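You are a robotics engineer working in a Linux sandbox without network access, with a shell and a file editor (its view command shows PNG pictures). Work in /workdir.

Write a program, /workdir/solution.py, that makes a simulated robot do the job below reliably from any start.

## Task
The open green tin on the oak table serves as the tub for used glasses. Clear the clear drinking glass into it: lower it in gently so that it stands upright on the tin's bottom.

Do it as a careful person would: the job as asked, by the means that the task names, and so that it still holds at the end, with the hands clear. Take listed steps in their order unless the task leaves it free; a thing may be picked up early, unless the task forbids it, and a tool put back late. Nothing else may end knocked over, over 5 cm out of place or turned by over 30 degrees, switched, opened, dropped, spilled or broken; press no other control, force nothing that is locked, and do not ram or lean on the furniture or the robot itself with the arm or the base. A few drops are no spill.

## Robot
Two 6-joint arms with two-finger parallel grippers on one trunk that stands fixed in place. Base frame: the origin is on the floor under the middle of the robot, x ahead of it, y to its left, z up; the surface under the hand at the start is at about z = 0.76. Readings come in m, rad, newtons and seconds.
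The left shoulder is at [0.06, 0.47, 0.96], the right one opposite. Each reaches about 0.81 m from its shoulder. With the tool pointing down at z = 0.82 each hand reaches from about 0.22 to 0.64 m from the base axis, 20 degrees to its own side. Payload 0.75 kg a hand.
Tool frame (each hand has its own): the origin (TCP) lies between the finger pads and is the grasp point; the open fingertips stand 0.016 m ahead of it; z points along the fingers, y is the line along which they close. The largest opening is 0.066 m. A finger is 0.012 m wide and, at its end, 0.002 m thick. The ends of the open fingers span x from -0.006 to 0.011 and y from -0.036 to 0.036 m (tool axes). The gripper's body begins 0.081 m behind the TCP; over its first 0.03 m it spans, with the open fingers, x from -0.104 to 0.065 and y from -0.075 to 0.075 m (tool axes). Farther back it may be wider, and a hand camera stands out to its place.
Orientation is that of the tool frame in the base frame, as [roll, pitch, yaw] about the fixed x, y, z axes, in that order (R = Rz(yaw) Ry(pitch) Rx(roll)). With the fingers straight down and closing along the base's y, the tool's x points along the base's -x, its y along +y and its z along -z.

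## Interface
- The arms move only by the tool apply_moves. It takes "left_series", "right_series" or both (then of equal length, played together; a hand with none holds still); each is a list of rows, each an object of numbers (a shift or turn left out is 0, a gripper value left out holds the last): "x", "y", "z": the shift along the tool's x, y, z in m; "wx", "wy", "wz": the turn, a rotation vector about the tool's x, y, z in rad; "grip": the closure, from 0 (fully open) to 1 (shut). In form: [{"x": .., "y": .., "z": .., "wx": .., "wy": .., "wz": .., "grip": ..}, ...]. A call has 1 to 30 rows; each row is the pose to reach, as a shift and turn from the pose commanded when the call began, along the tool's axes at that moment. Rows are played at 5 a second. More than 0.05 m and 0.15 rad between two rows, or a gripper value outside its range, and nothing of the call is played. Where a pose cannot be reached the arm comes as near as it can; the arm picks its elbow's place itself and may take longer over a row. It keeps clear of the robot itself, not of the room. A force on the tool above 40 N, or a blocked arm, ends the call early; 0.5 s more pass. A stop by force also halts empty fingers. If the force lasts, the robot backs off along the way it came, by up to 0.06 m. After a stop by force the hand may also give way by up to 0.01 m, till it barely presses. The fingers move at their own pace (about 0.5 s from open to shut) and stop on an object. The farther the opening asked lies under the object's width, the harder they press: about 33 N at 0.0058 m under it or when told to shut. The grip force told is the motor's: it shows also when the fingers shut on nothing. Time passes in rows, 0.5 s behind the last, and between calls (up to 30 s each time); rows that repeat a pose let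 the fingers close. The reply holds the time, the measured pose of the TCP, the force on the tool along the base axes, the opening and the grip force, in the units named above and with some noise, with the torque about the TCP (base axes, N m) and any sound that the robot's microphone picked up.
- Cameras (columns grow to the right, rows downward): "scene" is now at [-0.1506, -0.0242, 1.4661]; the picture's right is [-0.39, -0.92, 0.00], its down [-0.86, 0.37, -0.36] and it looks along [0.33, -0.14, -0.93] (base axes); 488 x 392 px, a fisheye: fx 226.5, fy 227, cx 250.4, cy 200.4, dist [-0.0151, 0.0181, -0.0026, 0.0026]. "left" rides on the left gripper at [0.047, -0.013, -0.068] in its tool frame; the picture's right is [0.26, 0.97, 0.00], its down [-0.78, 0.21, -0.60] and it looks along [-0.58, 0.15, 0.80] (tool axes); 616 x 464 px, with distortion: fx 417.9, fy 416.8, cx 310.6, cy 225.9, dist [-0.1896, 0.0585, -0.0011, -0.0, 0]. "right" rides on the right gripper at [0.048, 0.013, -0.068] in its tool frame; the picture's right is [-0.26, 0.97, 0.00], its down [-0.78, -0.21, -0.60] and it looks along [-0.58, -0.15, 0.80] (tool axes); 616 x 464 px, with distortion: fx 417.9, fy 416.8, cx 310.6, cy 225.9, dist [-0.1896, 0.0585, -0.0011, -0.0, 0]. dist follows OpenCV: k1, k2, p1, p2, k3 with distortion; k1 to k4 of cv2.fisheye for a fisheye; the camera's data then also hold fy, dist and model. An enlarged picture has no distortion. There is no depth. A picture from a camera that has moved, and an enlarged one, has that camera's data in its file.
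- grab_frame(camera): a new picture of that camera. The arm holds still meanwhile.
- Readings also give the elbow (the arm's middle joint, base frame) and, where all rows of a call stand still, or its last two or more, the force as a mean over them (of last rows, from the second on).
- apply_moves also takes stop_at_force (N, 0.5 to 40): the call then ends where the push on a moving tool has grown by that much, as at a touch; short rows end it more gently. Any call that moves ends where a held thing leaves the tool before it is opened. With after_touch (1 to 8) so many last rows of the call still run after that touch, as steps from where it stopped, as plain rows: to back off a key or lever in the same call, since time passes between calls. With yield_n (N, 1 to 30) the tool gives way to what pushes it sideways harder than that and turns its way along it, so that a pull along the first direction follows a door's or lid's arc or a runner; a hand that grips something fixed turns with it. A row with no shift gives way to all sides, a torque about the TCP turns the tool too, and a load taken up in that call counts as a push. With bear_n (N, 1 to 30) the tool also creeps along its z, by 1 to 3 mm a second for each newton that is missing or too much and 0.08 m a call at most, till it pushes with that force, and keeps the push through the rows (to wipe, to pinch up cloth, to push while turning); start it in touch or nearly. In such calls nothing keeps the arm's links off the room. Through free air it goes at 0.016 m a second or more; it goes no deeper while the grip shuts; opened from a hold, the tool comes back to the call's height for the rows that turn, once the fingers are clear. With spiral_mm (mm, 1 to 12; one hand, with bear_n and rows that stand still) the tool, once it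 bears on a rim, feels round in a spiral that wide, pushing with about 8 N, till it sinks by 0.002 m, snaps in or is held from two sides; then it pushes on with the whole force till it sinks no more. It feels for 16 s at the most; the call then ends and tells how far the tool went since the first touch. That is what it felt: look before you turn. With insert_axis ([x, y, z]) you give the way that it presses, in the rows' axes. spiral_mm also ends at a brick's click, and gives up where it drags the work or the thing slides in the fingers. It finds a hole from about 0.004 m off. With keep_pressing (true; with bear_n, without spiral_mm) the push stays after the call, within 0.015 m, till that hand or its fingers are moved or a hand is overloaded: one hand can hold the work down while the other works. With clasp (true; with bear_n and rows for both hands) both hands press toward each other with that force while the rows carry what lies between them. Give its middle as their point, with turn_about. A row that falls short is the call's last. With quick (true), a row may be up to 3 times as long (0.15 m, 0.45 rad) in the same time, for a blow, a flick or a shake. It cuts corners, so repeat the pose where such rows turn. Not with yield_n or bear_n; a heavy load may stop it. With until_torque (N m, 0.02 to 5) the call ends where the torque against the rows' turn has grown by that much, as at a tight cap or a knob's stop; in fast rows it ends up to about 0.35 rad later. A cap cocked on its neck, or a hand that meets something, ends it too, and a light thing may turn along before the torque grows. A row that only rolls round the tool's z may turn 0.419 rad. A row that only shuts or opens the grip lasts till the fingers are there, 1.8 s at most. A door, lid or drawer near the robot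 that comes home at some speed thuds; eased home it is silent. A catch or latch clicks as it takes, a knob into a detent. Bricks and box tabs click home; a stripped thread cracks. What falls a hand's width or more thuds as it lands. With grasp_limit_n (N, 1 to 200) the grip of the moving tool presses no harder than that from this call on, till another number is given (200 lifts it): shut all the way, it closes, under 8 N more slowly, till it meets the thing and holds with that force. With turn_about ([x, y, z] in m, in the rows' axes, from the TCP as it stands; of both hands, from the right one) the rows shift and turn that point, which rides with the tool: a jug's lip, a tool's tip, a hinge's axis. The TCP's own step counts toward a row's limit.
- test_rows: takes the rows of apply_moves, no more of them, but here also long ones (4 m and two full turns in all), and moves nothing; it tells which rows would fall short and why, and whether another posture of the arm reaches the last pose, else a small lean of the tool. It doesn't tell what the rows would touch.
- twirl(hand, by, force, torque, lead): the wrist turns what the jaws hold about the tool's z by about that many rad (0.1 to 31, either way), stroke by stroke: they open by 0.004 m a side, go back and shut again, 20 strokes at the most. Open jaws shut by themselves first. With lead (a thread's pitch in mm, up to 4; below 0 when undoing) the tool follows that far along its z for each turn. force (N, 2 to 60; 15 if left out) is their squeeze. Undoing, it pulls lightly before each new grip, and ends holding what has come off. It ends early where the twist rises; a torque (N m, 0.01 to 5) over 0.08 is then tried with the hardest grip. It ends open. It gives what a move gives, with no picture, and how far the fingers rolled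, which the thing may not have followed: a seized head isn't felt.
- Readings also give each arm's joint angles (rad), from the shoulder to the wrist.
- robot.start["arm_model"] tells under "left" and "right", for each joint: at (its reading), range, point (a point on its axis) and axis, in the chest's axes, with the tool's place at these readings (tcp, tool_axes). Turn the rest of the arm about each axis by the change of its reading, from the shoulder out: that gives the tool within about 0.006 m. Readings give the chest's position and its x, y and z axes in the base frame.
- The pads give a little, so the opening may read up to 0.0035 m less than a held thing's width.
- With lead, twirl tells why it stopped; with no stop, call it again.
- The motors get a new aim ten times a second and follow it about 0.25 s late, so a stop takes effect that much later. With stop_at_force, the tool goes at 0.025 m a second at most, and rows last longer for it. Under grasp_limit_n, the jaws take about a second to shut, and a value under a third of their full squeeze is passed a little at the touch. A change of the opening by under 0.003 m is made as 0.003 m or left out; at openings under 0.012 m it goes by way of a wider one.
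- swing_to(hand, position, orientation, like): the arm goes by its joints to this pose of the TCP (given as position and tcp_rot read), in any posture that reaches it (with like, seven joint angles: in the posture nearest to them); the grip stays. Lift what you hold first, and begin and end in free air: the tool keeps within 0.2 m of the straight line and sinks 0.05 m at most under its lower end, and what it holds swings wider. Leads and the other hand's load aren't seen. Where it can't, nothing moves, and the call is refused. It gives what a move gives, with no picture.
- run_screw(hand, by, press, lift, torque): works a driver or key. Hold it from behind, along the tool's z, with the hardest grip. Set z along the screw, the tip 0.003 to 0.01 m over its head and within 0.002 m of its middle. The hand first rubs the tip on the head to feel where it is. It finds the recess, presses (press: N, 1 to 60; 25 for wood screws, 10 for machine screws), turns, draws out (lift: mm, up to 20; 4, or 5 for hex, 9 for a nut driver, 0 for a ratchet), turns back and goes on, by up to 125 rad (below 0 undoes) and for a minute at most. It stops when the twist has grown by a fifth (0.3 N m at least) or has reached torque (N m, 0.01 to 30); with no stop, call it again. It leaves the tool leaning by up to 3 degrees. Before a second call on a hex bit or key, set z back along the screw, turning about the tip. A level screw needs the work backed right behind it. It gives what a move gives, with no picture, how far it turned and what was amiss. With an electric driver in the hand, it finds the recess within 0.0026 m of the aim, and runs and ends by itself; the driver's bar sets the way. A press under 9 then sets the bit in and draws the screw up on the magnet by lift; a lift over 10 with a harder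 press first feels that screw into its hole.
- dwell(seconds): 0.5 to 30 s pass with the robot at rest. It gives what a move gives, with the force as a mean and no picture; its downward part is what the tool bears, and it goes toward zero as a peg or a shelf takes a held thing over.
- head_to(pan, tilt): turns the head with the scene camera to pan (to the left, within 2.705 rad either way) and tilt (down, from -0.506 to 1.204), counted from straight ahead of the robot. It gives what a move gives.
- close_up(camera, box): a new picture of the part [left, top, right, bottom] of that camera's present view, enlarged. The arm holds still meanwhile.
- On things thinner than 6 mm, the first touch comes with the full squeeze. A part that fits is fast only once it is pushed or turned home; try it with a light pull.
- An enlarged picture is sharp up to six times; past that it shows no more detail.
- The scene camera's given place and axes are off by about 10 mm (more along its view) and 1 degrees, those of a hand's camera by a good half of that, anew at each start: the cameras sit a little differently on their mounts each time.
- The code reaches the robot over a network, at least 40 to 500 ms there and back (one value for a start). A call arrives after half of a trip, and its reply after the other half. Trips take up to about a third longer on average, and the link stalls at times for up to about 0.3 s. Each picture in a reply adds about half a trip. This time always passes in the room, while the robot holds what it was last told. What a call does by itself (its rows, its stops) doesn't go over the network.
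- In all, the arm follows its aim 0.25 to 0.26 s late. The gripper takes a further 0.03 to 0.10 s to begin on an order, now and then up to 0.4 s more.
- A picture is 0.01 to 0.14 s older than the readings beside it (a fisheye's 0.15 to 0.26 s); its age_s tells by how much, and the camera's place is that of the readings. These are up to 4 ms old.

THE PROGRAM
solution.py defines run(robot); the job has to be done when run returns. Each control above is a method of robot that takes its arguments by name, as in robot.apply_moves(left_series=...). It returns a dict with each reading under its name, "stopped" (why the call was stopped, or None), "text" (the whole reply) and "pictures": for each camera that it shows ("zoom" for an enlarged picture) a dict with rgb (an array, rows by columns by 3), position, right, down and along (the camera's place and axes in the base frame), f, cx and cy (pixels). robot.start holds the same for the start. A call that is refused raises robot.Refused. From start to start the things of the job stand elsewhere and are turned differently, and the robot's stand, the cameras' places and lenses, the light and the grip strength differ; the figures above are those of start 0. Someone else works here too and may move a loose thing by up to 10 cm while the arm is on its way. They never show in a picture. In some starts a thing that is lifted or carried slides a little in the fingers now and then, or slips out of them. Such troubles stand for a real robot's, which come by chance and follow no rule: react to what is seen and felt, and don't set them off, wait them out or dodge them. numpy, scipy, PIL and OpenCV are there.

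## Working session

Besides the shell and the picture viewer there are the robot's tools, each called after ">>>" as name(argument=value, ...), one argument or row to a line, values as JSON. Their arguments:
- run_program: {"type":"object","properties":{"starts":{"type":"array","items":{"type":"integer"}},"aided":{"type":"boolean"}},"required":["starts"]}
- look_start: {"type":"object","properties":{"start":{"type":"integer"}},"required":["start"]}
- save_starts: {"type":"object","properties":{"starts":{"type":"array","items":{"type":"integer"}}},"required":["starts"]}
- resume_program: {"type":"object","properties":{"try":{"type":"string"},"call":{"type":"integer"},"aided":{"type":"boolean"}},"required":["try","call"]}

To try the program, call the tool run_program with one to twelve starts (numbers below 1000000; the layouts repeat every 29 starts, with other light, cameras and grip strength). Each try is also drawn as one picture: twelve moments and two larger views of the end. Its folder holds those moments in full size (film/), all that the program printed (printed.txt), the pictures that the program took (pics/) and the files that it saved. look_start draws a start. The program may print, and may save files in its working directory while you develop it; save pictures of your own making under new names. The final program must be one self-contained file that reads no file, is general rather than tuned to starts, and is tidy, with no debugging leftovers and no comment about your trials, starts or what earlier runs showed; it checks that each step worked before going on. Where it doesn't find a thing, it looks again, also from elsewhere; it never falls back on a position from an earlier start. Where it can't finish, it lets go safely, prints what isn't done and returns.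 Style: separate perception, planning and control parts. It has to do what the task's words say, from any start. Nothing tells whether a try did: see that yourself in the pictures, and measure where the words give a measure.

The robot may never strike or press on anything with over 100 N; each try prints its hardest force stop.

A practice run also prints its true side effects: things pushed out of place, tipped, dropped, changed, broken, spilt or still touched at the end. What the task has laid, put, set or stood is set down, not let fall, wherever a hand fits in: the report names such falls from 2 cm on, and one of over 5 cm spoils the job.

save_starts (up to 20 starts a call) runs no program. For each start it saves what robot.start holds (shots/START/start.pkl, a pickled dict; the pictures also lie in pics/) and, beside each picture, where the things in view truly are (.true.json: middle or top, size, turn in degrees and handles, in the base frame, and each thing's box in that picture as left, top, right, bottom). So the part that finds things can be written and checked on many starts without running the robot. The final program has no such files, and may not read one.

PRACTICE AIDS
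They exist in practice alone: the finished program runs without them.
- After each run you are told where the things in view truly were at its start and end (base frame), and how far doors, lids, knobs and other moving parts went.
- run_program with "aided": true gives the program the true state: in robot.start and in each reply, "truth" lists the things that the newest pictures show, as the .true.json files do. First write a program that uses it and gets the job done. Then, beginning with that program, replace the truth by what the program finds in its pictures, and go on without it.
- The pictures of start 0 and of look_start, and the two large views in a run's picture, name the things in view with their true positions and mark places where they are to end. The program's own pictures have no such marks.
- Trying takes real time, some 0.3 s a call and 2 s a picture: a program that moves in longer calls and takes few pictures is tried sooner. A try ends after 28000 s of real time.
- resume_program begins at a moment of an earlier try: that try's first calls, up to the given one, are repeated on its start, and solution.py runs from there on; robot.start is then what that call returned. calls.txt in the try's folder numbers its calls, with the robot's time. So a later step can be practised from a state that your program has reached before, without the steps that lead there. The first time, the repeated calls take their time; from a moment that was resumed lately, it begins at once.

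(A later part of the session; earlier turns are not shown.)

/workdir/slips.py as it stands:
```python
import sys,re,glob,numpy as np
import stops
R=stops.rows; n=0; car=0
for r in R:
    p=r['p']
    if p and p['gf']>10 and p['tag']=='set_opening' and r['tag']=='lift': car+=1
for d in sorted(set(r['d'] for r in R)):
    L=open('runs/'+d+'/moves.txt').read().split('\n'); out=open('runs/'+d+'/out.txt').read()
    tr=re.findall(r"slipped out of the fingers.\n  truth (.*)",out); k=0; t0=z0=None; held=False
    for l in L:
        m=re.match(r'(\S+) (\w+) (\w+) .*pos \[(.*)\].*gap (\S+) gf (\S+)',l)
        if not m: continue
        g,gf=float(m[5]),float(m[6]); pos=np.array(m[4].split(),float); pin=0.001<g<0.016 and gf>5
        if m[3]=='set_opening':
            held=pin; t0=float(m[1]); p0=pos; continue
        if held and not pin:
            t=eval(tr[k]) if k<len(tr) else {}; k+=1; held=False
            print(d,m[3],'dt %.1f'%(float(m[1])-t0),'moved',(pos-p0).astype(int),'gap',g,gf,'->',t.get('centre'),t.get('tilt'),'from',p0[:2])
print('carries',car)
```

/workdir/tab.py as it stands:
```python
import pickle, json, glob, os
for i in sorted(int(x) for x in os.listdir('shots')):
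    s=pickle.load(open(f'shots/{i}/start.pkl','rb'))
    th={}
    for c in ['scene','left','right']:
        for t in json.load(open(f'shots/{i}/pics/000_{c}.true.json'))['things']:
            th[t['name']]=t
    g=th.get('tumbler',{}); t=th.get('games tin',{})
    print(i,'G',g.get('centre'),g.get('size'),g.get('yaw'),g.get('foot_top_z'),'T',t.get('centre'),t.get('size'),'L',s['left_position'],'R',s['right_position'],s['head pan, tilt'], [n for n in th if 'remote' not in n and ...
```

```bash
cd /workdir && python3 slips.py 008 009 010 011 012 013 014 015 016 018 019 020 021 022 023 024 025 029 030 031 032 034 2>&1 | tail -30; python3 tab.py 2>&1 | head -34
```

```text
010_start32 lift dt 6.4 moved [ -1   6 114] gap 0.0 22.7 -> [0.232, -0.072, 0.783] 114 from [ 302. -109.]
010_start41 lift dt 6.2 moved [ -1   0 108] gap 0.0 18.0 -> [0.236, -0.144, 0.806] 0 from [ 257. -154.]
013_start2 lift dt 3.4 moved [ 0 -2 45] gap 0.0 24.7 -> [0.686, -0.096, 0.806] 0 from [ 691. -106.]
018_start15 lift dt 3.9 moved [-26  22  55] gap 0.0 17.8 -> [0.614, 0.069, 0.806] 0 from [629.  53.]
018_start60 lift dt 2.9 moved [-2 -2 46] gap 0.0113 0.0 -> [0.674, -0.092, 0.808] 4 from [654. -74.]
023_start1013 lift dt 1.2 moved [-8 18 15] gap 0.0086 0.2 -> [0.338, -0.109, 0.811] 7 from [372. -96.]
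023_start1026 lift dt 4.6 moved [ -2  -2 123] gap 0.0 25.9 -> [0.552, -0.182, 0.798] 87 from [ 470. -113.]
023_start1046 lift dt 4.1 moved [-33  24  43] gap 0.0 24.5 -> [0.615, 0.031, 0.806] 0 from [629.   4.]
023_start73 lift dt 2.6 moved [-28  23  38] gap 0.0123 0.1 -> [0.594, 0.055, 0.824] 4 from [628.  68.]
024_start119 lift dt 4.7 moved [-8 20 99] gap 0.0 24.8 -> [0.351, -0.063, 0.806] 0 from [363. -85.]
024_start125 lift dt 6.2 moved [-11  17  98] gap 0.0 22.8 -> [0.382, -0.042, 0.806] 0 from [412. -30.]
024_start127 tin_near dt 9.6 moved [-63  96 155] gap 0.0 25.4 -> [0.516, -0.151, 0.798] 87 from [ 471. -108.]
025_start205 lift dt 5.9 moved [-74 145  81] gap 0.0 24.8 -> None None from [ 712. -176.]
029_start6 lift dt 5.5 moved [ -5  -2 130] gap 0.0 24.2 -> [0.591, -0.316, 0.798] 87 from [ 540. -212.]
carries 225
0 G [0.324, -0.087, 0.806] [0.08, 0.078, 0.092] 30.0 [0.76, 0.852] T [0.419, 0.112, 0.802] [0.196, 0.196, 0.085] L [0.368, 0.1989, 1.0308] R [0.3403, -0.0963, 1.0296] [-0.405, 1.201] ['left table drawer', 'sponge', 'lid']
1 G [0.369, -0.14, 0.806] [0.08, 0.078, 0.092] 65.0 [0.76, 0.852] T [0.365, 0.073, 0.802] [0.196, 0.196, 0.085] L [0.3326, 0.1206, 1.0304] R [0.316, -0.1597, 1.1117] [0.309, 1.201] []
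2 G [0.705, -0.156, 0.806] [0.08, 0.078, 0.092] 67.0 [0.76, 0.852] T [0.683, 0.189, 0.802] [0.196, 0.196, 0.085] L [0.354, 0.224, 1.0771] R [0.3504, -0.688, 1.0201] [-0.328, 0.794] []
3 G [0.343, -0.101, 0.806] [0.08, 0.078, 0.092] 2.0 [0.76, 0.852] T [0.408, 0.141, 0.802] [0.196, 0.196, 0.085] L [0.3384, 0.2453, 1.0763] R [0.2765, -0.0881, 1.0847] [0.108, 1.201] []
4 G [0.503, -0.138, 0.806] [0.08, 0.078, 0.092] 89.0 [0.76, 0.852] T [0.44, 0.14, 0.802] [0.196, 0.196, 0.085] L [0.3235, 0.1448, 1.0313] R [0.2843, -0.0579, 1.0883] [0.4, 0.991] []
5 G [0.441, -0.165, 0.806] [0.08, 0.078, 0.092] 11.0 [0.76, 0.852] T [0.459, 0.137, 0.802] [0.196, 0.196, 0.085] L [0.3009, 0.1873, 1.1074] R [0.2655, -0.1153, 1.0944] [-0.133, 0.71] []
6 G [0.53, -0.152, 0.806] [0.08, 0.078, 0.092] -177.0 [0.76, 0.852] T [0.355, 0.044, 0.802] [0.196, 0.196, 0.085] L [0.2791, 0.0805, 1.0968] R [0.3243, -0.1419, 1.0305] [0.431, 0.979] []
7 G [0.412, -0.205, 0.806] [0.08, 0.078, 0.092] 41.0 [0.76, 0.852] T [0.379, 0.091, 0.802] [0.196, 0.196, 0.085] L [0.3268, 0.137, 1.0311] R [0.2679, -0.112, 1.0652] [0.251, 1.145] ['lid', 'sponge', 'coaster']
8 G [0.49, -0.137, 0.806] [0.08, 0.078, 0.092] -10.0 [0.76, 0.852] T [0.416, 0.081, 0.802] [0.196, 0.196, 0.085] L [0.32, 0.1526, 1.0308] R [0.3175, -0.1565, 1.0313] [0.262, 1.19] ['right table drawer', 'teaspoon']
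9 G [0.439, -0.094, 0.806] [0.08, 0.078, 0.092] 50.0 [0.76, 0.852] T [0.459, 0.149, 0.802] [0.196, 0.196, 0.085] L [0.4, 0.2613, 1.0308] R [0.2777, -0.0845, 1.0912] [-0.007, 0.476] ['sponge']
10 G [0.299, -0.15, 0.806] [0.08, 0.078, 0.092] 57.0 [0.76, 0.852] T [0.425, 0.091, 0.802] [0.196, 0.196, 0.085] L [0.3326, 0.1216, 1.0305] R [0.2682, -0.1108, 1.0645] [-0.41, 1.201] []
11 G [0.447, -0.094, 0.806] [0.08, 0.078, 0.092] -1.0 [0.76, 0.852] T [0.338, 0.098, 0.802] [0.196, 0.196, 0.085] L [0.3076, 0.1752, 1.1011] R [0.3329, -0.1205, 1.031] [0.614, 1.073] ['teaspoon', 'mug']
12 G [0.275, -0.166, 0.806] [0.08, 0.078, 0.092] -100.0 [0.76, 0.852] T [0.38, 0.084, 0.802] [0.196, 0.196, 0.085] L [0.3126, 0.1674, 1.0935] R [0.3118, -0.1678, 1.0536] [0.26, 1.121] ['teaspoon']
13 G [0.425, -0.175, 0.806] [0.08, 0.078, 0.092] 115.0 [0.76, 0.852] T [0.449, 0.076, 0.802] [0.196, 0.196, 0.085] L [0.3218, 0.1494, 1.0315] R [0.2672, -0.1133, 1.0811] [0.464, 0.817] []
14 G [0.656, -0.142, 0.806] [0.08, 0.078, 0.092] 3.0 [0.76, 0.852] T [0.681, 0.235, 0.802] [0.196, 0.196, 0.085] L [0.352, 0.2266, 1.0609] R [0.3644, -0.6724, 1.0795] [0.271, 0.571] []
15 G [0.675, -0.151, 0.806] [0.08, 0.078, 0.092] 40.0 [0.76, 0.852] T [0.681, 0.223, 0.802] [0.196, 0.196, 0.085] L [0.3488, 0.2312, 1.0867] R [0.3585, -0.6764, 1.0241] [0.346, 0.775] []
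16 G [0.455, -0.692, 0.806] [0.08, 0.078, 0.092] -149.0 [0.76, 0.852] T [0.621, -0.446, 0.802] [0.196, 0.196, 0.085] L [0.2898, -0.0131, 1.0282] R [0.4097, -0.4358, 1.0834] [-0.555, 0.878] []
17 G [0.509, -0.225, 0.806] [0.08, 0.078, 0.092] 13.0 [0.76, 0.852] T [0.318, 0.058, 0.802] [0.196, 0.196, 0.085] L [0.3332, 0.1216, 1.0308] R [0.3687, -0.1968, 1.0309] [-0.269, 0.817] []
18 G [0.423, -0.165, 0.806] [0.08, 0.078, 0.092] 103.0 [0.76, 0.852] T [0.371, 0.129, 0.802] [0.196, 0.196, 0.085] L [0.3657, 0.2027, 1.031] R [0.2698, -0.107, 1.089] [0.264, 0.738] ['lid', 'sponge', 'coaster']
19 G [0.386, -0.124, 0.806] [0.08, 0.078, 0.092] -7.0 [0.76, 0.852] T [0.469, 0.146, 0.802] [0.196, 0.196, 0.085] L [0.3124, 0.1661, 1.0909] R [0.3303, -0.1272, 1.0302] [0.34, 0.541] ['teaspoon']
20 G [0.38, -0.151, 0.806] [0.08, 0.078, 0.092] 99.0 [0.76, 0.852] T [0.419, 0.091, 0.802] [0.196, 0.196, 0.085] L [0.3692, 0.1965, 1.0314] R [0.3313, -0.1247, 1.0307] [-0.267, 0.78] ['left table drawer']
21 G [0.422, -0.108, 0.806] [0.08, 0.078, 0.092] -170.0 [0.76, 0.852] T [0.374, 0.066, 0.802] [0.196, 0.196, 0.085] L [0.3325, 0.1227, 1.0305] R [0.2662, -0.1145, 1.0975] [-0.307, 1.201] []
22 G [0.42, -0.075, 0.806] [0.08, 0.078, 0.092] -172.0 [0.76, 0.852] T [0.361, 0.146, 0.802] [0.196, 0.196, 0.085] L [0.3036, 0.1822, 1.0935] R [0.2798, -0.075, 1.094] [-0.253, 1.147] []
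23 G [0.308, -0.175, 0.806] [0.08, 0.078, 0.092] 49.0 [0.76, 0.852] T [0.361, 0.072, 0.802] [0.196, 0.196, 0.085] L [0.3386, 0.1046, 1.0299] R [0.3142, -0.1632, 1.107] [0.063, 1.042] ['sponge']
24 G [0.641, 0.344, 0.806] [0.08, 0.078, 0.092] 49.0 [0.76, 0.852] T [0.542, 0.641, 0.802] [0.196, 0.196, 0.085] L [0.344, 0.41, 1.075] R [0.396, -0.4694, 1.0368] [0.396, 0.796] []
25 G [0.293, -0.212, 0.806] [0.08, 0.078, 0.092] 144.0 [0.76, 0.852] T [0.399, 0.012, 0.802] [0.196, 0.196, 0.085] L [0.3461, 0.0756, 1.0291] R [0.3145, -0.1641, 1.0892] [-0.009, 1.201] []
26 G [0.391, -0.656, 0.806] [0.08, 0.078, 0.092] -100.0 [0.76, 0.852] T [0.612, -0.405, 0.802] [0.196, 0.196, 0.085] L [0.3965, 0.4703, 1.0753] R [0.347, -0.4032, 1.0802] [-0.995, 0.784] []
27 G [0.344, -0.122, 0.806] [0.08, 0.078, 0.092] 151.0 [0.76, 0.852] T [0.401, 0.115, 0.802] [0.196, 0.196, 0.085] L [0.2633, 0.1228, 1.0864] R [0.2665, -0.1141, 1.0989] [0.515, 1.148] ['teaspoon']
28 G [0.327, -0.083, 0.806] [0.08, 0.078, 0.092] -131.0 [0.76, 0.852] T [0.328, 0.12, 0.802] [0.196, 0.196, 0.085] L [0.3416, 0.2411, 1.0699] R [0.3439, -0.0849, 1.0305] [-0.429, 1.061] ['sponge', 'lid']
29 G [0.324, -0.087, 0.806] [0.08, 0.078, 0.092] 30.0 [0.76, 0.852] T [0.419, 0.112, 0.802] [0.196, 0.196, 0.085] L [0.3724, 0.2463, 1.0663] R [0.3372, -0.1077, 1.0298] [0.188, 0.826] ['lid', 'left table drawer', 'sponge']
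30 G [0.369, -0.14, 0.806] [0.08, 0.078, 0.092] 65.0 [0.76, 0.852] T [0.365, 0.073, 0.802] [0.196, 0.196, 0.085] L [0.3208, 0.1484, 1.0312] R [0.338, -0.1049, 1.0302] [-0.342, 1.201] ['teaspoon']
31 G [0.705, -0.156, 0.806] [0.08, 0.078, 0.092] 67.0 [0.76, 0.852] T [0.683, 0.189, 0.802] [0.196, 0.196, 0.085] L [0.2985, 0.1919, 1.1315] R [0.351, -0.6878, 1.0202] [-0.054, 0.607] []
32 G [0.343, -0.101, 0.806] [0.08, 0.078, 0.092] 2.0 [0.76, 0.852] T [0.408, 0.141, 0.802] [0.196, 0.196, 0.085] L [0.3652, 0.2033, 1.0317] R [0.2752, -0.0919, 1.0694] [-0.035, 0.862] []
33 G [0.503, -0.138, 0.806] [0.08, 0.078, 0.092] 89.0 [0.76, 0.852] T [0.44, 0.14, 0.802] [0.196, 0.196, 0.085] L [0.3229, 0.1455, 1.031] R [0.3424, -0.0904, 1.0306] [0.033, 0.782] ['teaspoon']
```

```bash
cd /workdir && ls && cmp solution.py final_v5.py && wc -l solution.py src/*.py && cat build.sh
```

```text
__pycache__
build.sh
col.py
edge.py
exp2.py
exp3.py
exp4.py
exp5.py
exp6.py
exp_main.py
feas.py
final_v5.py
held.py
kin.py
lib_exp.py
ly.py
ly2.py
lyd.py
lyd2.py
lyt.py
lyv.py
mkexp.sh
mont.py
off1.py
off2.py
off3.py
pics
pinch.py
rect.py
relay.py
rings.py
runs
sheet.py
shots
slides.py
slips.py
sol.py
sol_old.py
solution.py
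src
src_v1
src_v2
src_v3
src_v4
src_v5
start0
stops.py
summ.py
tab.py
tips0.py
tips1.py
tips2.py
tips3.py
tw.py
tz.py
view
  1249 solution.py
    72 src/a_head.py
   340 src/b_perception.py
   305 src/c_planning.py
   532 src/d_control.py
    65 src/z_debug.py
  2563 total
#!/bin/bash
cat src/a_head.py src/b_perception.py src/c_planning.py src/d_control.py > solution.py
cp solution.py sol.py
[ "$1" = dev ] && cat src/z_debug.py >> solution.py
python3 -m py_compile solution.py && echo built
```

```bash
cd /workdir && cat src/a_head.py src/c_planning.py
```

```text
"""Stand the clear drinking glass upright in the open green tin.

The glass is wider than the jaws, so it is pinched by its wall, one finger
inside and one outside. The scene camera finds glass, tin and free table; the
hand cameras, calibrated on their own fingertips, give the exact places. Where
no arm has a good hold at both ends, the glass is first set down on the table
where the other arm can take it. A glass that has slipped and lies on its side
is tipped back onto its foot.
"""
from collections import Counter
from contextlib import suppress
from dataclasses import dataclass, replace

import cv2
import numpy as np
from scipy import ndimage
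from scipy.optimize import least_squares
from scipy.spatial.transform import Rotation

# The things (m).
TABLE_Z = 0.76
GLASS_HEIGHT = 0.092
GLASS_RADIUS = 0.040
RIM_RADIUS = 0.038          # to the middle of the wall, which shows as a dark ring
FOOT_RADIUS = 0.035
FOOT_HEIGHT = 0.010
RIM_Z = TABLE_Z + GLASS_HEIGHT
LYING_Z = TABLE_Z + 0.038   # the middle of the glass when it lies on its side
TIN_HEIGHT = 0.085
TIN_RADIUS = 0.098
TIN_FLOOR = 0.004

# The robot (m).
SHOULDERS = {"left": np.array([0.06, 0.47, 0.96]), "right": np.array([0.06, -0.47, 0.96])}
UPPER_ARM, FOREARM, HAND_LENGTH = 0.306, 0.300, 0.200
STAND_FRONT = 0.22          # low fingers have to keep ahead of this x
FULL_OPENING = 0.066
PAD_X = 0.0025              # the pads' middle, along the tool's x
TIP_Z = 0.0165              # the fingertips, along the tool's z
GRIPPER_BODY = np.array([[x, y, -0.081] for x in (-0.104, 0.065) for y in (-0.075, 0.075)])     # its front corners

UP = np.array([0.0, 0.0, 1.0])


def unit(vector):
    return vector / np.linalg.norm(vector, axis=-1, keepdims=True)


def level(vector):
    """The horizontal part of a vector."""
    return np.asarray(vector) * [1.0, 1.0, 0.0]


def apart(a, b):
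    """The horizontal distance between points."""
    return np.linalg.norm(level(np.asarray(a) - b), axis=-1)


def at_height(point, z):
    return level(point) + z * UP


def bearing(angle):
    """Horizontal unit vectors at these angles from the base's x."""
    return np.stack([np.cos(angle), np.sin(angle), np.zeros_like(angle)], axis=-1)


def turn_between(a, b):
    """The smallest rotation that takes the unit vector a to b."""
    return Rotation.align_vectors([b], [a])[0].as_matrix()


# ------------------------------------------------------------------ planning

# A nearly straight arm is too weak to raise the glass, and reads its joints' friction as a large force.
EASY_STRETCH = 0.555        # shoulder to wrist, up to which the arm is free of that
PICK_STRETCH = 0.575        # at most, where the glass is taken
FULL_STRETCH = 0.585        # at most, at other times
SPARE_LEAN = np.radians(8.0)    # how far hand and glass may be tilted to gain reach
LEANS = np.radians(np.arange(0.0, 57.6, 2.5))
NEAR_LOOK_LEAN = np.radians(33.0)   # beyond it, the hand's camera sees the rim too much edge-on
WALL_ROLL = np.radians(5.0)     # the wall's taper, and the droop of the hanging glass
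TIN_LIFT = TIN_HEIGHT + 0.04    # how high the glass is carried over the tin's rim
TABLE_LIFT = 0.04               # and over bare table


@dataclass
class Pose:
    position: np.ndarray
    rotation: np.ndarray

    def shifted(self, by):
        return Pose(self.position + by, self.rotation)

    def turned(self, rotation_vector, about):
        turn = Rotation.from_rotvec(rotation_vector).as_matrix()
        return Pose(about + turn @ (self.position - about), turn @ self.rotation)

    def skewed(self, skew):
        return Pose(self.position, self.rotation @ skew)

    @property
    def wrist(self):
        return self.position - HAND_LENGTH * self.rotation[:, 2]


def tool_rotation(heading, lean, roll=0.0):
    """Fingers down, their tips leaning toward the heading, closing across it."""
    ahead = bearing(heading)
    z = np.sin(lean) * ahead - np.cos(lean) * UP
    y = np.cross(UP, ahead)
    return Rotation.from_rotvec(roll * ahead).as_matrix() @ np.column_stack([np.cross(y, z), y, z])


def heading_to(hand, point):
    offset = point - SHOULDERS[hand]
    return np.arctan2(offset[1], offset[0])


def nearest_shoulder(points):
    """The horizontal distance to it."""
    return np.min([apart(points, shoulder) for shoulder in SHOULDERS.values()], axis=0)


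def stretch(hand, pose):
    return np.linalg.norm(pose.wrist - SHOULDERS[hand])


def stretch_cost(distance, limit, spare):
    """Slight near the limit, clear within the spare reach beyond it, and steep past that."""
    beyond = distance - limit
    return (0.3 * np.clip(1.0 + beyond / 0.03, 0.0, 1.0) ** 2 + 40.0 * np.clip(beyond, 0.0, spare)
            + 200.0 * np.maximum(beyond - spare, 0.0))


def wrist_bend(hand, pose):
    """The sine of the angle by which the tool points below the forearm; the wrist flips at 0."""
    span = pose.wrist - SHOULDERS[hand]
    length = np.linalg.norm(span)
    cosine = (FOREARM ** 2 + length ** 2 - UPPER_ARM ** 2) / (2 * FOREARM * length)
    slope = np.arcsin(span[2] / length) - np.arccos(np.clip(cosine, -1.0, 1.0))
    return pose.rotation[:, 2] @ (np.sin(slope) * unit(level(span)) - np.cos(slope) * UP)


def within_reach(hand, pose, limit, skew, pivot_depth):
    """The pose, leant back about a point below it and then drawn toward the shoulder, as the arm needs."""
    axis = unit(np.cross(pose.position - SHOULDERS[hand], UP))
    for lean in np.linspace(0.0, SPARE_LEAN, 33):
        leant = pose.turned(lean * axis, pose.position - pivot_depth * UP)
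        span = leant.skewed(skew).wrist - SHOULDERS[hand]
        if np.linalg.norm(span) <= limit:
            return leant
    excess = np.linalg.norm(level(span)) - np.sqrt(max(limit ** 2 - span[2] ** 2, 0.01))
    return leant.shifted(-excess * unit(level(span)))


def path(start, goal, speed):
    """The poses of an eased move, five a second."""
    shift = goal.position - start.position
    turn = Rotation.from_matrix(goal.rotation @ start.rotation.T).as_rotvec()
    count = int(np.clip(np.ceil(1.5 * max(np.linalg.norm(shift) / (0.2 * speed),
                                          np.linalg.norm(turn) / 0.12)), 1, 30))
    times = np.arange(1, count + 1) / count
    return [start.turned(share * turn, start.position).shifted(share * shift)
            for share in times ** 2 * (3 - 2 * times)]


def rest_pose(hand, inward):
    """Drawn in and raised, with the arm turned toward the robot's middle by that angle."""
    heading = -inward * np.sign(SHOULDERS[hand][1])
    return Pose(SHOULDERS[hand] + 0.22 * bearing(heading) + 0.14 * UP, tool_rotation(heading, 0.0))


def looking_pose(hand, point, distance, least_lean):
    """A pose from which the hand's camera sees the point between the fingertips."""
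    camera = np.array([0.047, -0.013 * np.sign(SHOULDERS[hand][1]), -0.068])
    target = camera + distance * unit(np.array([PAD_X, 0.0, TIP_Z]) - camera)
    for lean in np.linspace(least_lean, np.radians(40.0), 9):
        rotation = tool_rotation(heading_to(hand, point), lean)
        pose = Pose(point - rotation @ target, rotation)
        if stretch(hand, pose) < PICK_STRETCH - 0.015:
            break
    return pose


@dataclass
class Hold:
    """A pinch of the glass's wall, on its left (side 1) or right (-1) as seen along the heading.

    Leaning the hand in the plane of the wall adds reach, but the finger then meets the rim
    sooner, so the pinch is shallower.
    """
    hand: str
    lean: float
    side: int
    skew: np.ndarray        # the hand's read orientation, in its true axes

    def by_lean(self, degrees, values):
        return np.interp(np.degrees(self.lean), degrees, values)

    @property
    def depth(self):
        return self.by_lean([0, 20, 30, 40, 50, 60], [0.036, 0.028, 0.018, 0.011, 0.005, 0.001])

    @property
    def tin_setback(self):
        """How far short of the tin's middle the glass goes, to keep the camera off the tin's rim."""
        return self.by_lean([20, 45], [0.0, 0.025])

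    def outward(self, heading):
        """From the glass's middle toward the pinch."""
        return self.side * np.cross(UP, bearing(heading))

    def pose(self, rim, heading):
        """The tool's pose when it pinches the glass whose rim has its middle at 'rim'."""
        rotation = tool_rotation(heading, self.lean, -self.side * WALL_ROLL)
        pinch = (rim + self.by_lean([0, 50], [0.0365, 0.0345]) * self.outward(heading)
                 + self.by_lean([20, 50], [0.001, 0.003]) * bearing(heading) - self.depth * UP)
        return Pose(pinch - PAD_X * rotation[:, 0], rotation)

    def pose_in_tin(self, tin, heading):
        place = tin - self.tin_setback * bearing(heading) - 0.005 * self.outward(heading)
        return self.pose(at_height(place, RIM_Z + TIN_FLOOR), heading)

    def approach(self, heading):
        """From the pinch to where the fingertips stand clear above the rim."""
        rise = self.depth + TIP_Z * np.cos(self.lean) + 0.022
        return rise * UP - self.by_lean([0, 50], [0.014, 0.03]) * bearing(heading)

    def near_look(self, rim, heading):
        """Just above the glass, and upright enough to see into it."""
        hold = replace(self, lean=min(self.lean, NEAR_LOOK_LEAN))
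        return hold.pose(rim, heading).shifted(hold.approach(heading) - 0.02 * hold.outward(heading))

    def strain(self, distance, placing):
        """The cost of a stretch of the arm; in placing, the spare lean may add to its reach."""
        if placing:
            spare = (HAND_LENGTH * np.cos(self.lean) + GLASS_HEIGHT) * SPARE_LEAN
            return stretch_cost(distance, FULL_STRETCH - 0.005, spare)
        return stretch_cost(distance, PICK_STRETCH, 0.0)

    def reach_cost(self, places, placing, lift=0.0, setback=0.0):
        """The strain of holding the glass over these places, at the best heading."""
        shoulder = SHOULDERS[self.hand]
        wrist = self.pose(np.array([-setback, 0.0, RIM_Z + lift]), 0.0).skewed(self.skew).wrist
        across = np.maximum(apart(places, shoulder) - np.linalg.norm(level(wrist)), 0.0)
        return self.strain(np.hypot(across, wrist[2] - shoulder[2]), placing)

    def placing_cost(self, places, into_tin):
        if into_tin:
            return self.reach_cost(places, True, TIN_LIFT, self.tin_setback)
        return self.reach_cost(places, True, 0.015)

    @property
    def effort(self):
        return 1.0 + (self.lean / np.radians(35.0)) ** 3

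    def refined(self, skew, rim, target, into_tin):
        """The hold with the lean that suits what its own hand has seen."""
        holds = [replace(self, lean=lean, skew=skew) for lean in LEANS]
        return min(holds, key=lambda hold: hold.effort + 2.0 * hold.reach_cost(rim, False)
                   + hold.placing_cost(target, into_tin))

    def crowding(self, pose, place, tin):
        """The cost of the low parts of the open hand coming near the tin's wall or the robot's stand."""
        parts = [[PAD_X, self.side * (FULL_OPENING / 2 + 0.01), 0.0], [PAD_X, -self.side * FULL_OPENING / 2, 0.0]]
        if self.lean > np.radians(33.0) and not in_tin(place, tin):
            parts.append([0.058, 0.0, -0.072])
        parts = pose.position + np.array(parts) @ pose.rotation.T
        to_tin = (apart(parts, tin) - TIN_RADIUS) * (-1.0 if in_tin(place, tin) else 1.0)
        return 60.0 * (max(0.025 - to_tin.min(), 0.0) + max(STAND_FRONT - parts[:, 0].min(), 0.0))

    def best_heading(self, place, tin, placing):
        """The cost and heading that suit the arm best for taking or setting down the glass at a place."""
        options = []
        for turn in np.radians(np.arange(-90.0, 90.1, 3.0)):
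            heading = heading_to(self.hand, place) + turn
            if placing and in_tin(place, tin):
                pose, cost = self.pose_in_tin(tin, heading).shifted(TIN_LIFT * UP), 0.0
            else:
                pose = self.pose(at_height(place, RIM_Z), heading)
                cost = self.crowding(pose, place, tin)
            cost += self.strain(stretch(self.hand, pose.skewed(self.skew)), placing)
            options.append((cost + 0.1 * turn ** 2 + 10.0 * max(0.3 - wrist_bend(self.hand, pose), 0.0), heading))
        return min(options)


@dataclass
class Leg:
    """One carry of the glass: into the tin, or to a spot on the table for another hold."""
    hold: Hold
    spot: np.ndarray        # None for the tin
    last_hand: str          # the hand that will reach into the tin
    feasible: bool


def in_tin(place, tin):
    return apart(place, tin) < TIN_RADIUS


def relay_spots(table, glass, tin):
    """Free spots on the table that the glass can reach at a low height, and a cost for tight ones."""
    spots, room = table.points.reshape(-1, 3), table.clearance.ravel()
    free = (room > 0.038) & (spots[:, 0] > STAND_FRONT + 0.07) & (not in_tin(glass, tin))
    spots, room = spots[free], room[free]
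    for share in np.linspace(0.2, 1.0, 9):
        on_way = glass + share * level(spots - glass)
        clear = (table.at(on_way) > 0.036) & (apart(on_way, tin) > TIN_RADIUS + GLASS_RADIUS + 0.03)
        clear |= (apart(on_way, glass) < 0.04) & (share < 1.0)
        spots, room = spots[clear], room[clear]
    return spots, 0.6 * (np.maximum(0.11 - room, 0.0) / 0.06) ** 2 + 0.3 * apart(spots, glass)


def plan_leg(glass, tin, table, failed):
    """The first leg of the easiest way into the tin; 'failed' counts fruitless tries by hand and side."""
    holds = [Hold(hand, lean, 1, np.eye(3)) for hand in SHOULDERS for lean in LEANS]
    effort = np.array([hold.effort + 0.3 * (failed[hold.hand, 1] + failed[hold.hand, -1]) for hold in holds])
    picking = effort + [hold.reach_cost(glass, False) for hold in holds]
    placing = np.array([hold.placing_cost(tin, True) for hold in holds])
    direct = picking + placing
    cost, hold, spot, last = direct.min(), holds[direct.argmin()], None, holds[direct.argmin()]

    spots, tightness = relay_spots(table, glass, tin)
    if len(spots):
        first = picking[:, None] + [hold.placing_cost(spots, False) for hold in holds]
        second = (effort + placing)[:, None] + [hold.reach_cost(spots, False) for hold in holds]
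        total = first.min(axis=0) + second.min(axis=0) + tightness
        best = total.argmin()
        if total[best] < cost:
            cost, spot = total[best], spots[best]
            hold, last = holds[first[:, best].argmin()], holds[second[:, best].argmin()]

    def side_cost(side):
        """A glass swings toward the pinch if it comes loose, so the side away from the table's edge is better."""
        option = replace(hold, side=side)
        taking, heading = option.best_heading(glass, tin, False)
        leaving, _ = option.best_heading(tin if spot is None else spot, tin, True)
        return taking + leaving - 0.2 * option.outward(heading) @ unit(level(glass)) + failed[hold.hand, side]

    return Leg(replace(hold, side=min((1, -1), key=side_cost)), spot, last.hand, cost < 24.0)


def righting_track(lying, table):
    """Where the fingers go to tip a lying glass onto its foot by the top of its mouth.

    Where it would have no room to stand, they slide it along by its foot instead; None if neither can be done.
    """
    out = bearing(lying.azimuth)
    foot = at_height(lying.middle - GLASS_HEIGHT / 2 * out, TABLE_Z)
    if table.at(np.array([foot - 0.055 * out]))[0] > 0.0:
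        lip = GLASS_HEIGHT + 1j * (FOOT_RADIUS + RIM_RADIUS)
        turns = np.linspace(0.0, 1.05, 11)[:, None]
        swung = lip * np.exp(1j * turns)
        arc = foot + (swung.real - 0.003 - 0.012 * turns) * out + swung.imag * UP       # pressing on the lip
        return np.vstack([arc[0] + np.outer([0.055, 0.035, 0.015], out), arc, arc[-1] - 0.02 * out + 0.012 * UP])
    if table.at(np.array([lying.middle + 0.07 * out]))[0] > 0.0:
        return foot + 0.055 * UP + np.outer(np.linspace(-0.05, 0.06, 9), out)
    return None


def plan_push(track, tin):
    """The hand and its poses for a push along a track, the fingers hooking as far as reach allows; or None."""
    way, options = unit(level(track[-1] - track[0])), []
    for hand in SHOULDERS:
        ahead = bearing(heading_to(hand, track[0]))
        facing = way if way @ ahead > -0.2 else -way
        hooked = tool_rotation(np.arctan2(facing[1], facing[0]), np.radians(15.0) * (facing @ way))
        for lean in LEANS:
            rotation = Rotation.from_rotvec(lean * np.cross(ahead, UP)).as_matrix() @ hooked
            poses = [Pose(point - rotation @ [PAD_X, 0.0, -0.006], rotation) for point in track]
            parts = poses[0].position + np.vstack([GRIPPER_BODY, [PAD_X, 0.0, TIP_Z]]) @ rotation.T
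            ground = TABLE_Z + TIN_HEIGHT * (apart(parts, tin) < TIN_RADIUS + 0.02)
            if max(stretch(hand, pose) for pose in poses) < EASY_STRETCH + 0.005 and all(parts[:, 2] > ground + 0.012):
                options.append((lean - rotation[:, 2] @ way, hand, poses))
    return min(options, key=lambda option: option[0])[1:] if options else None
```

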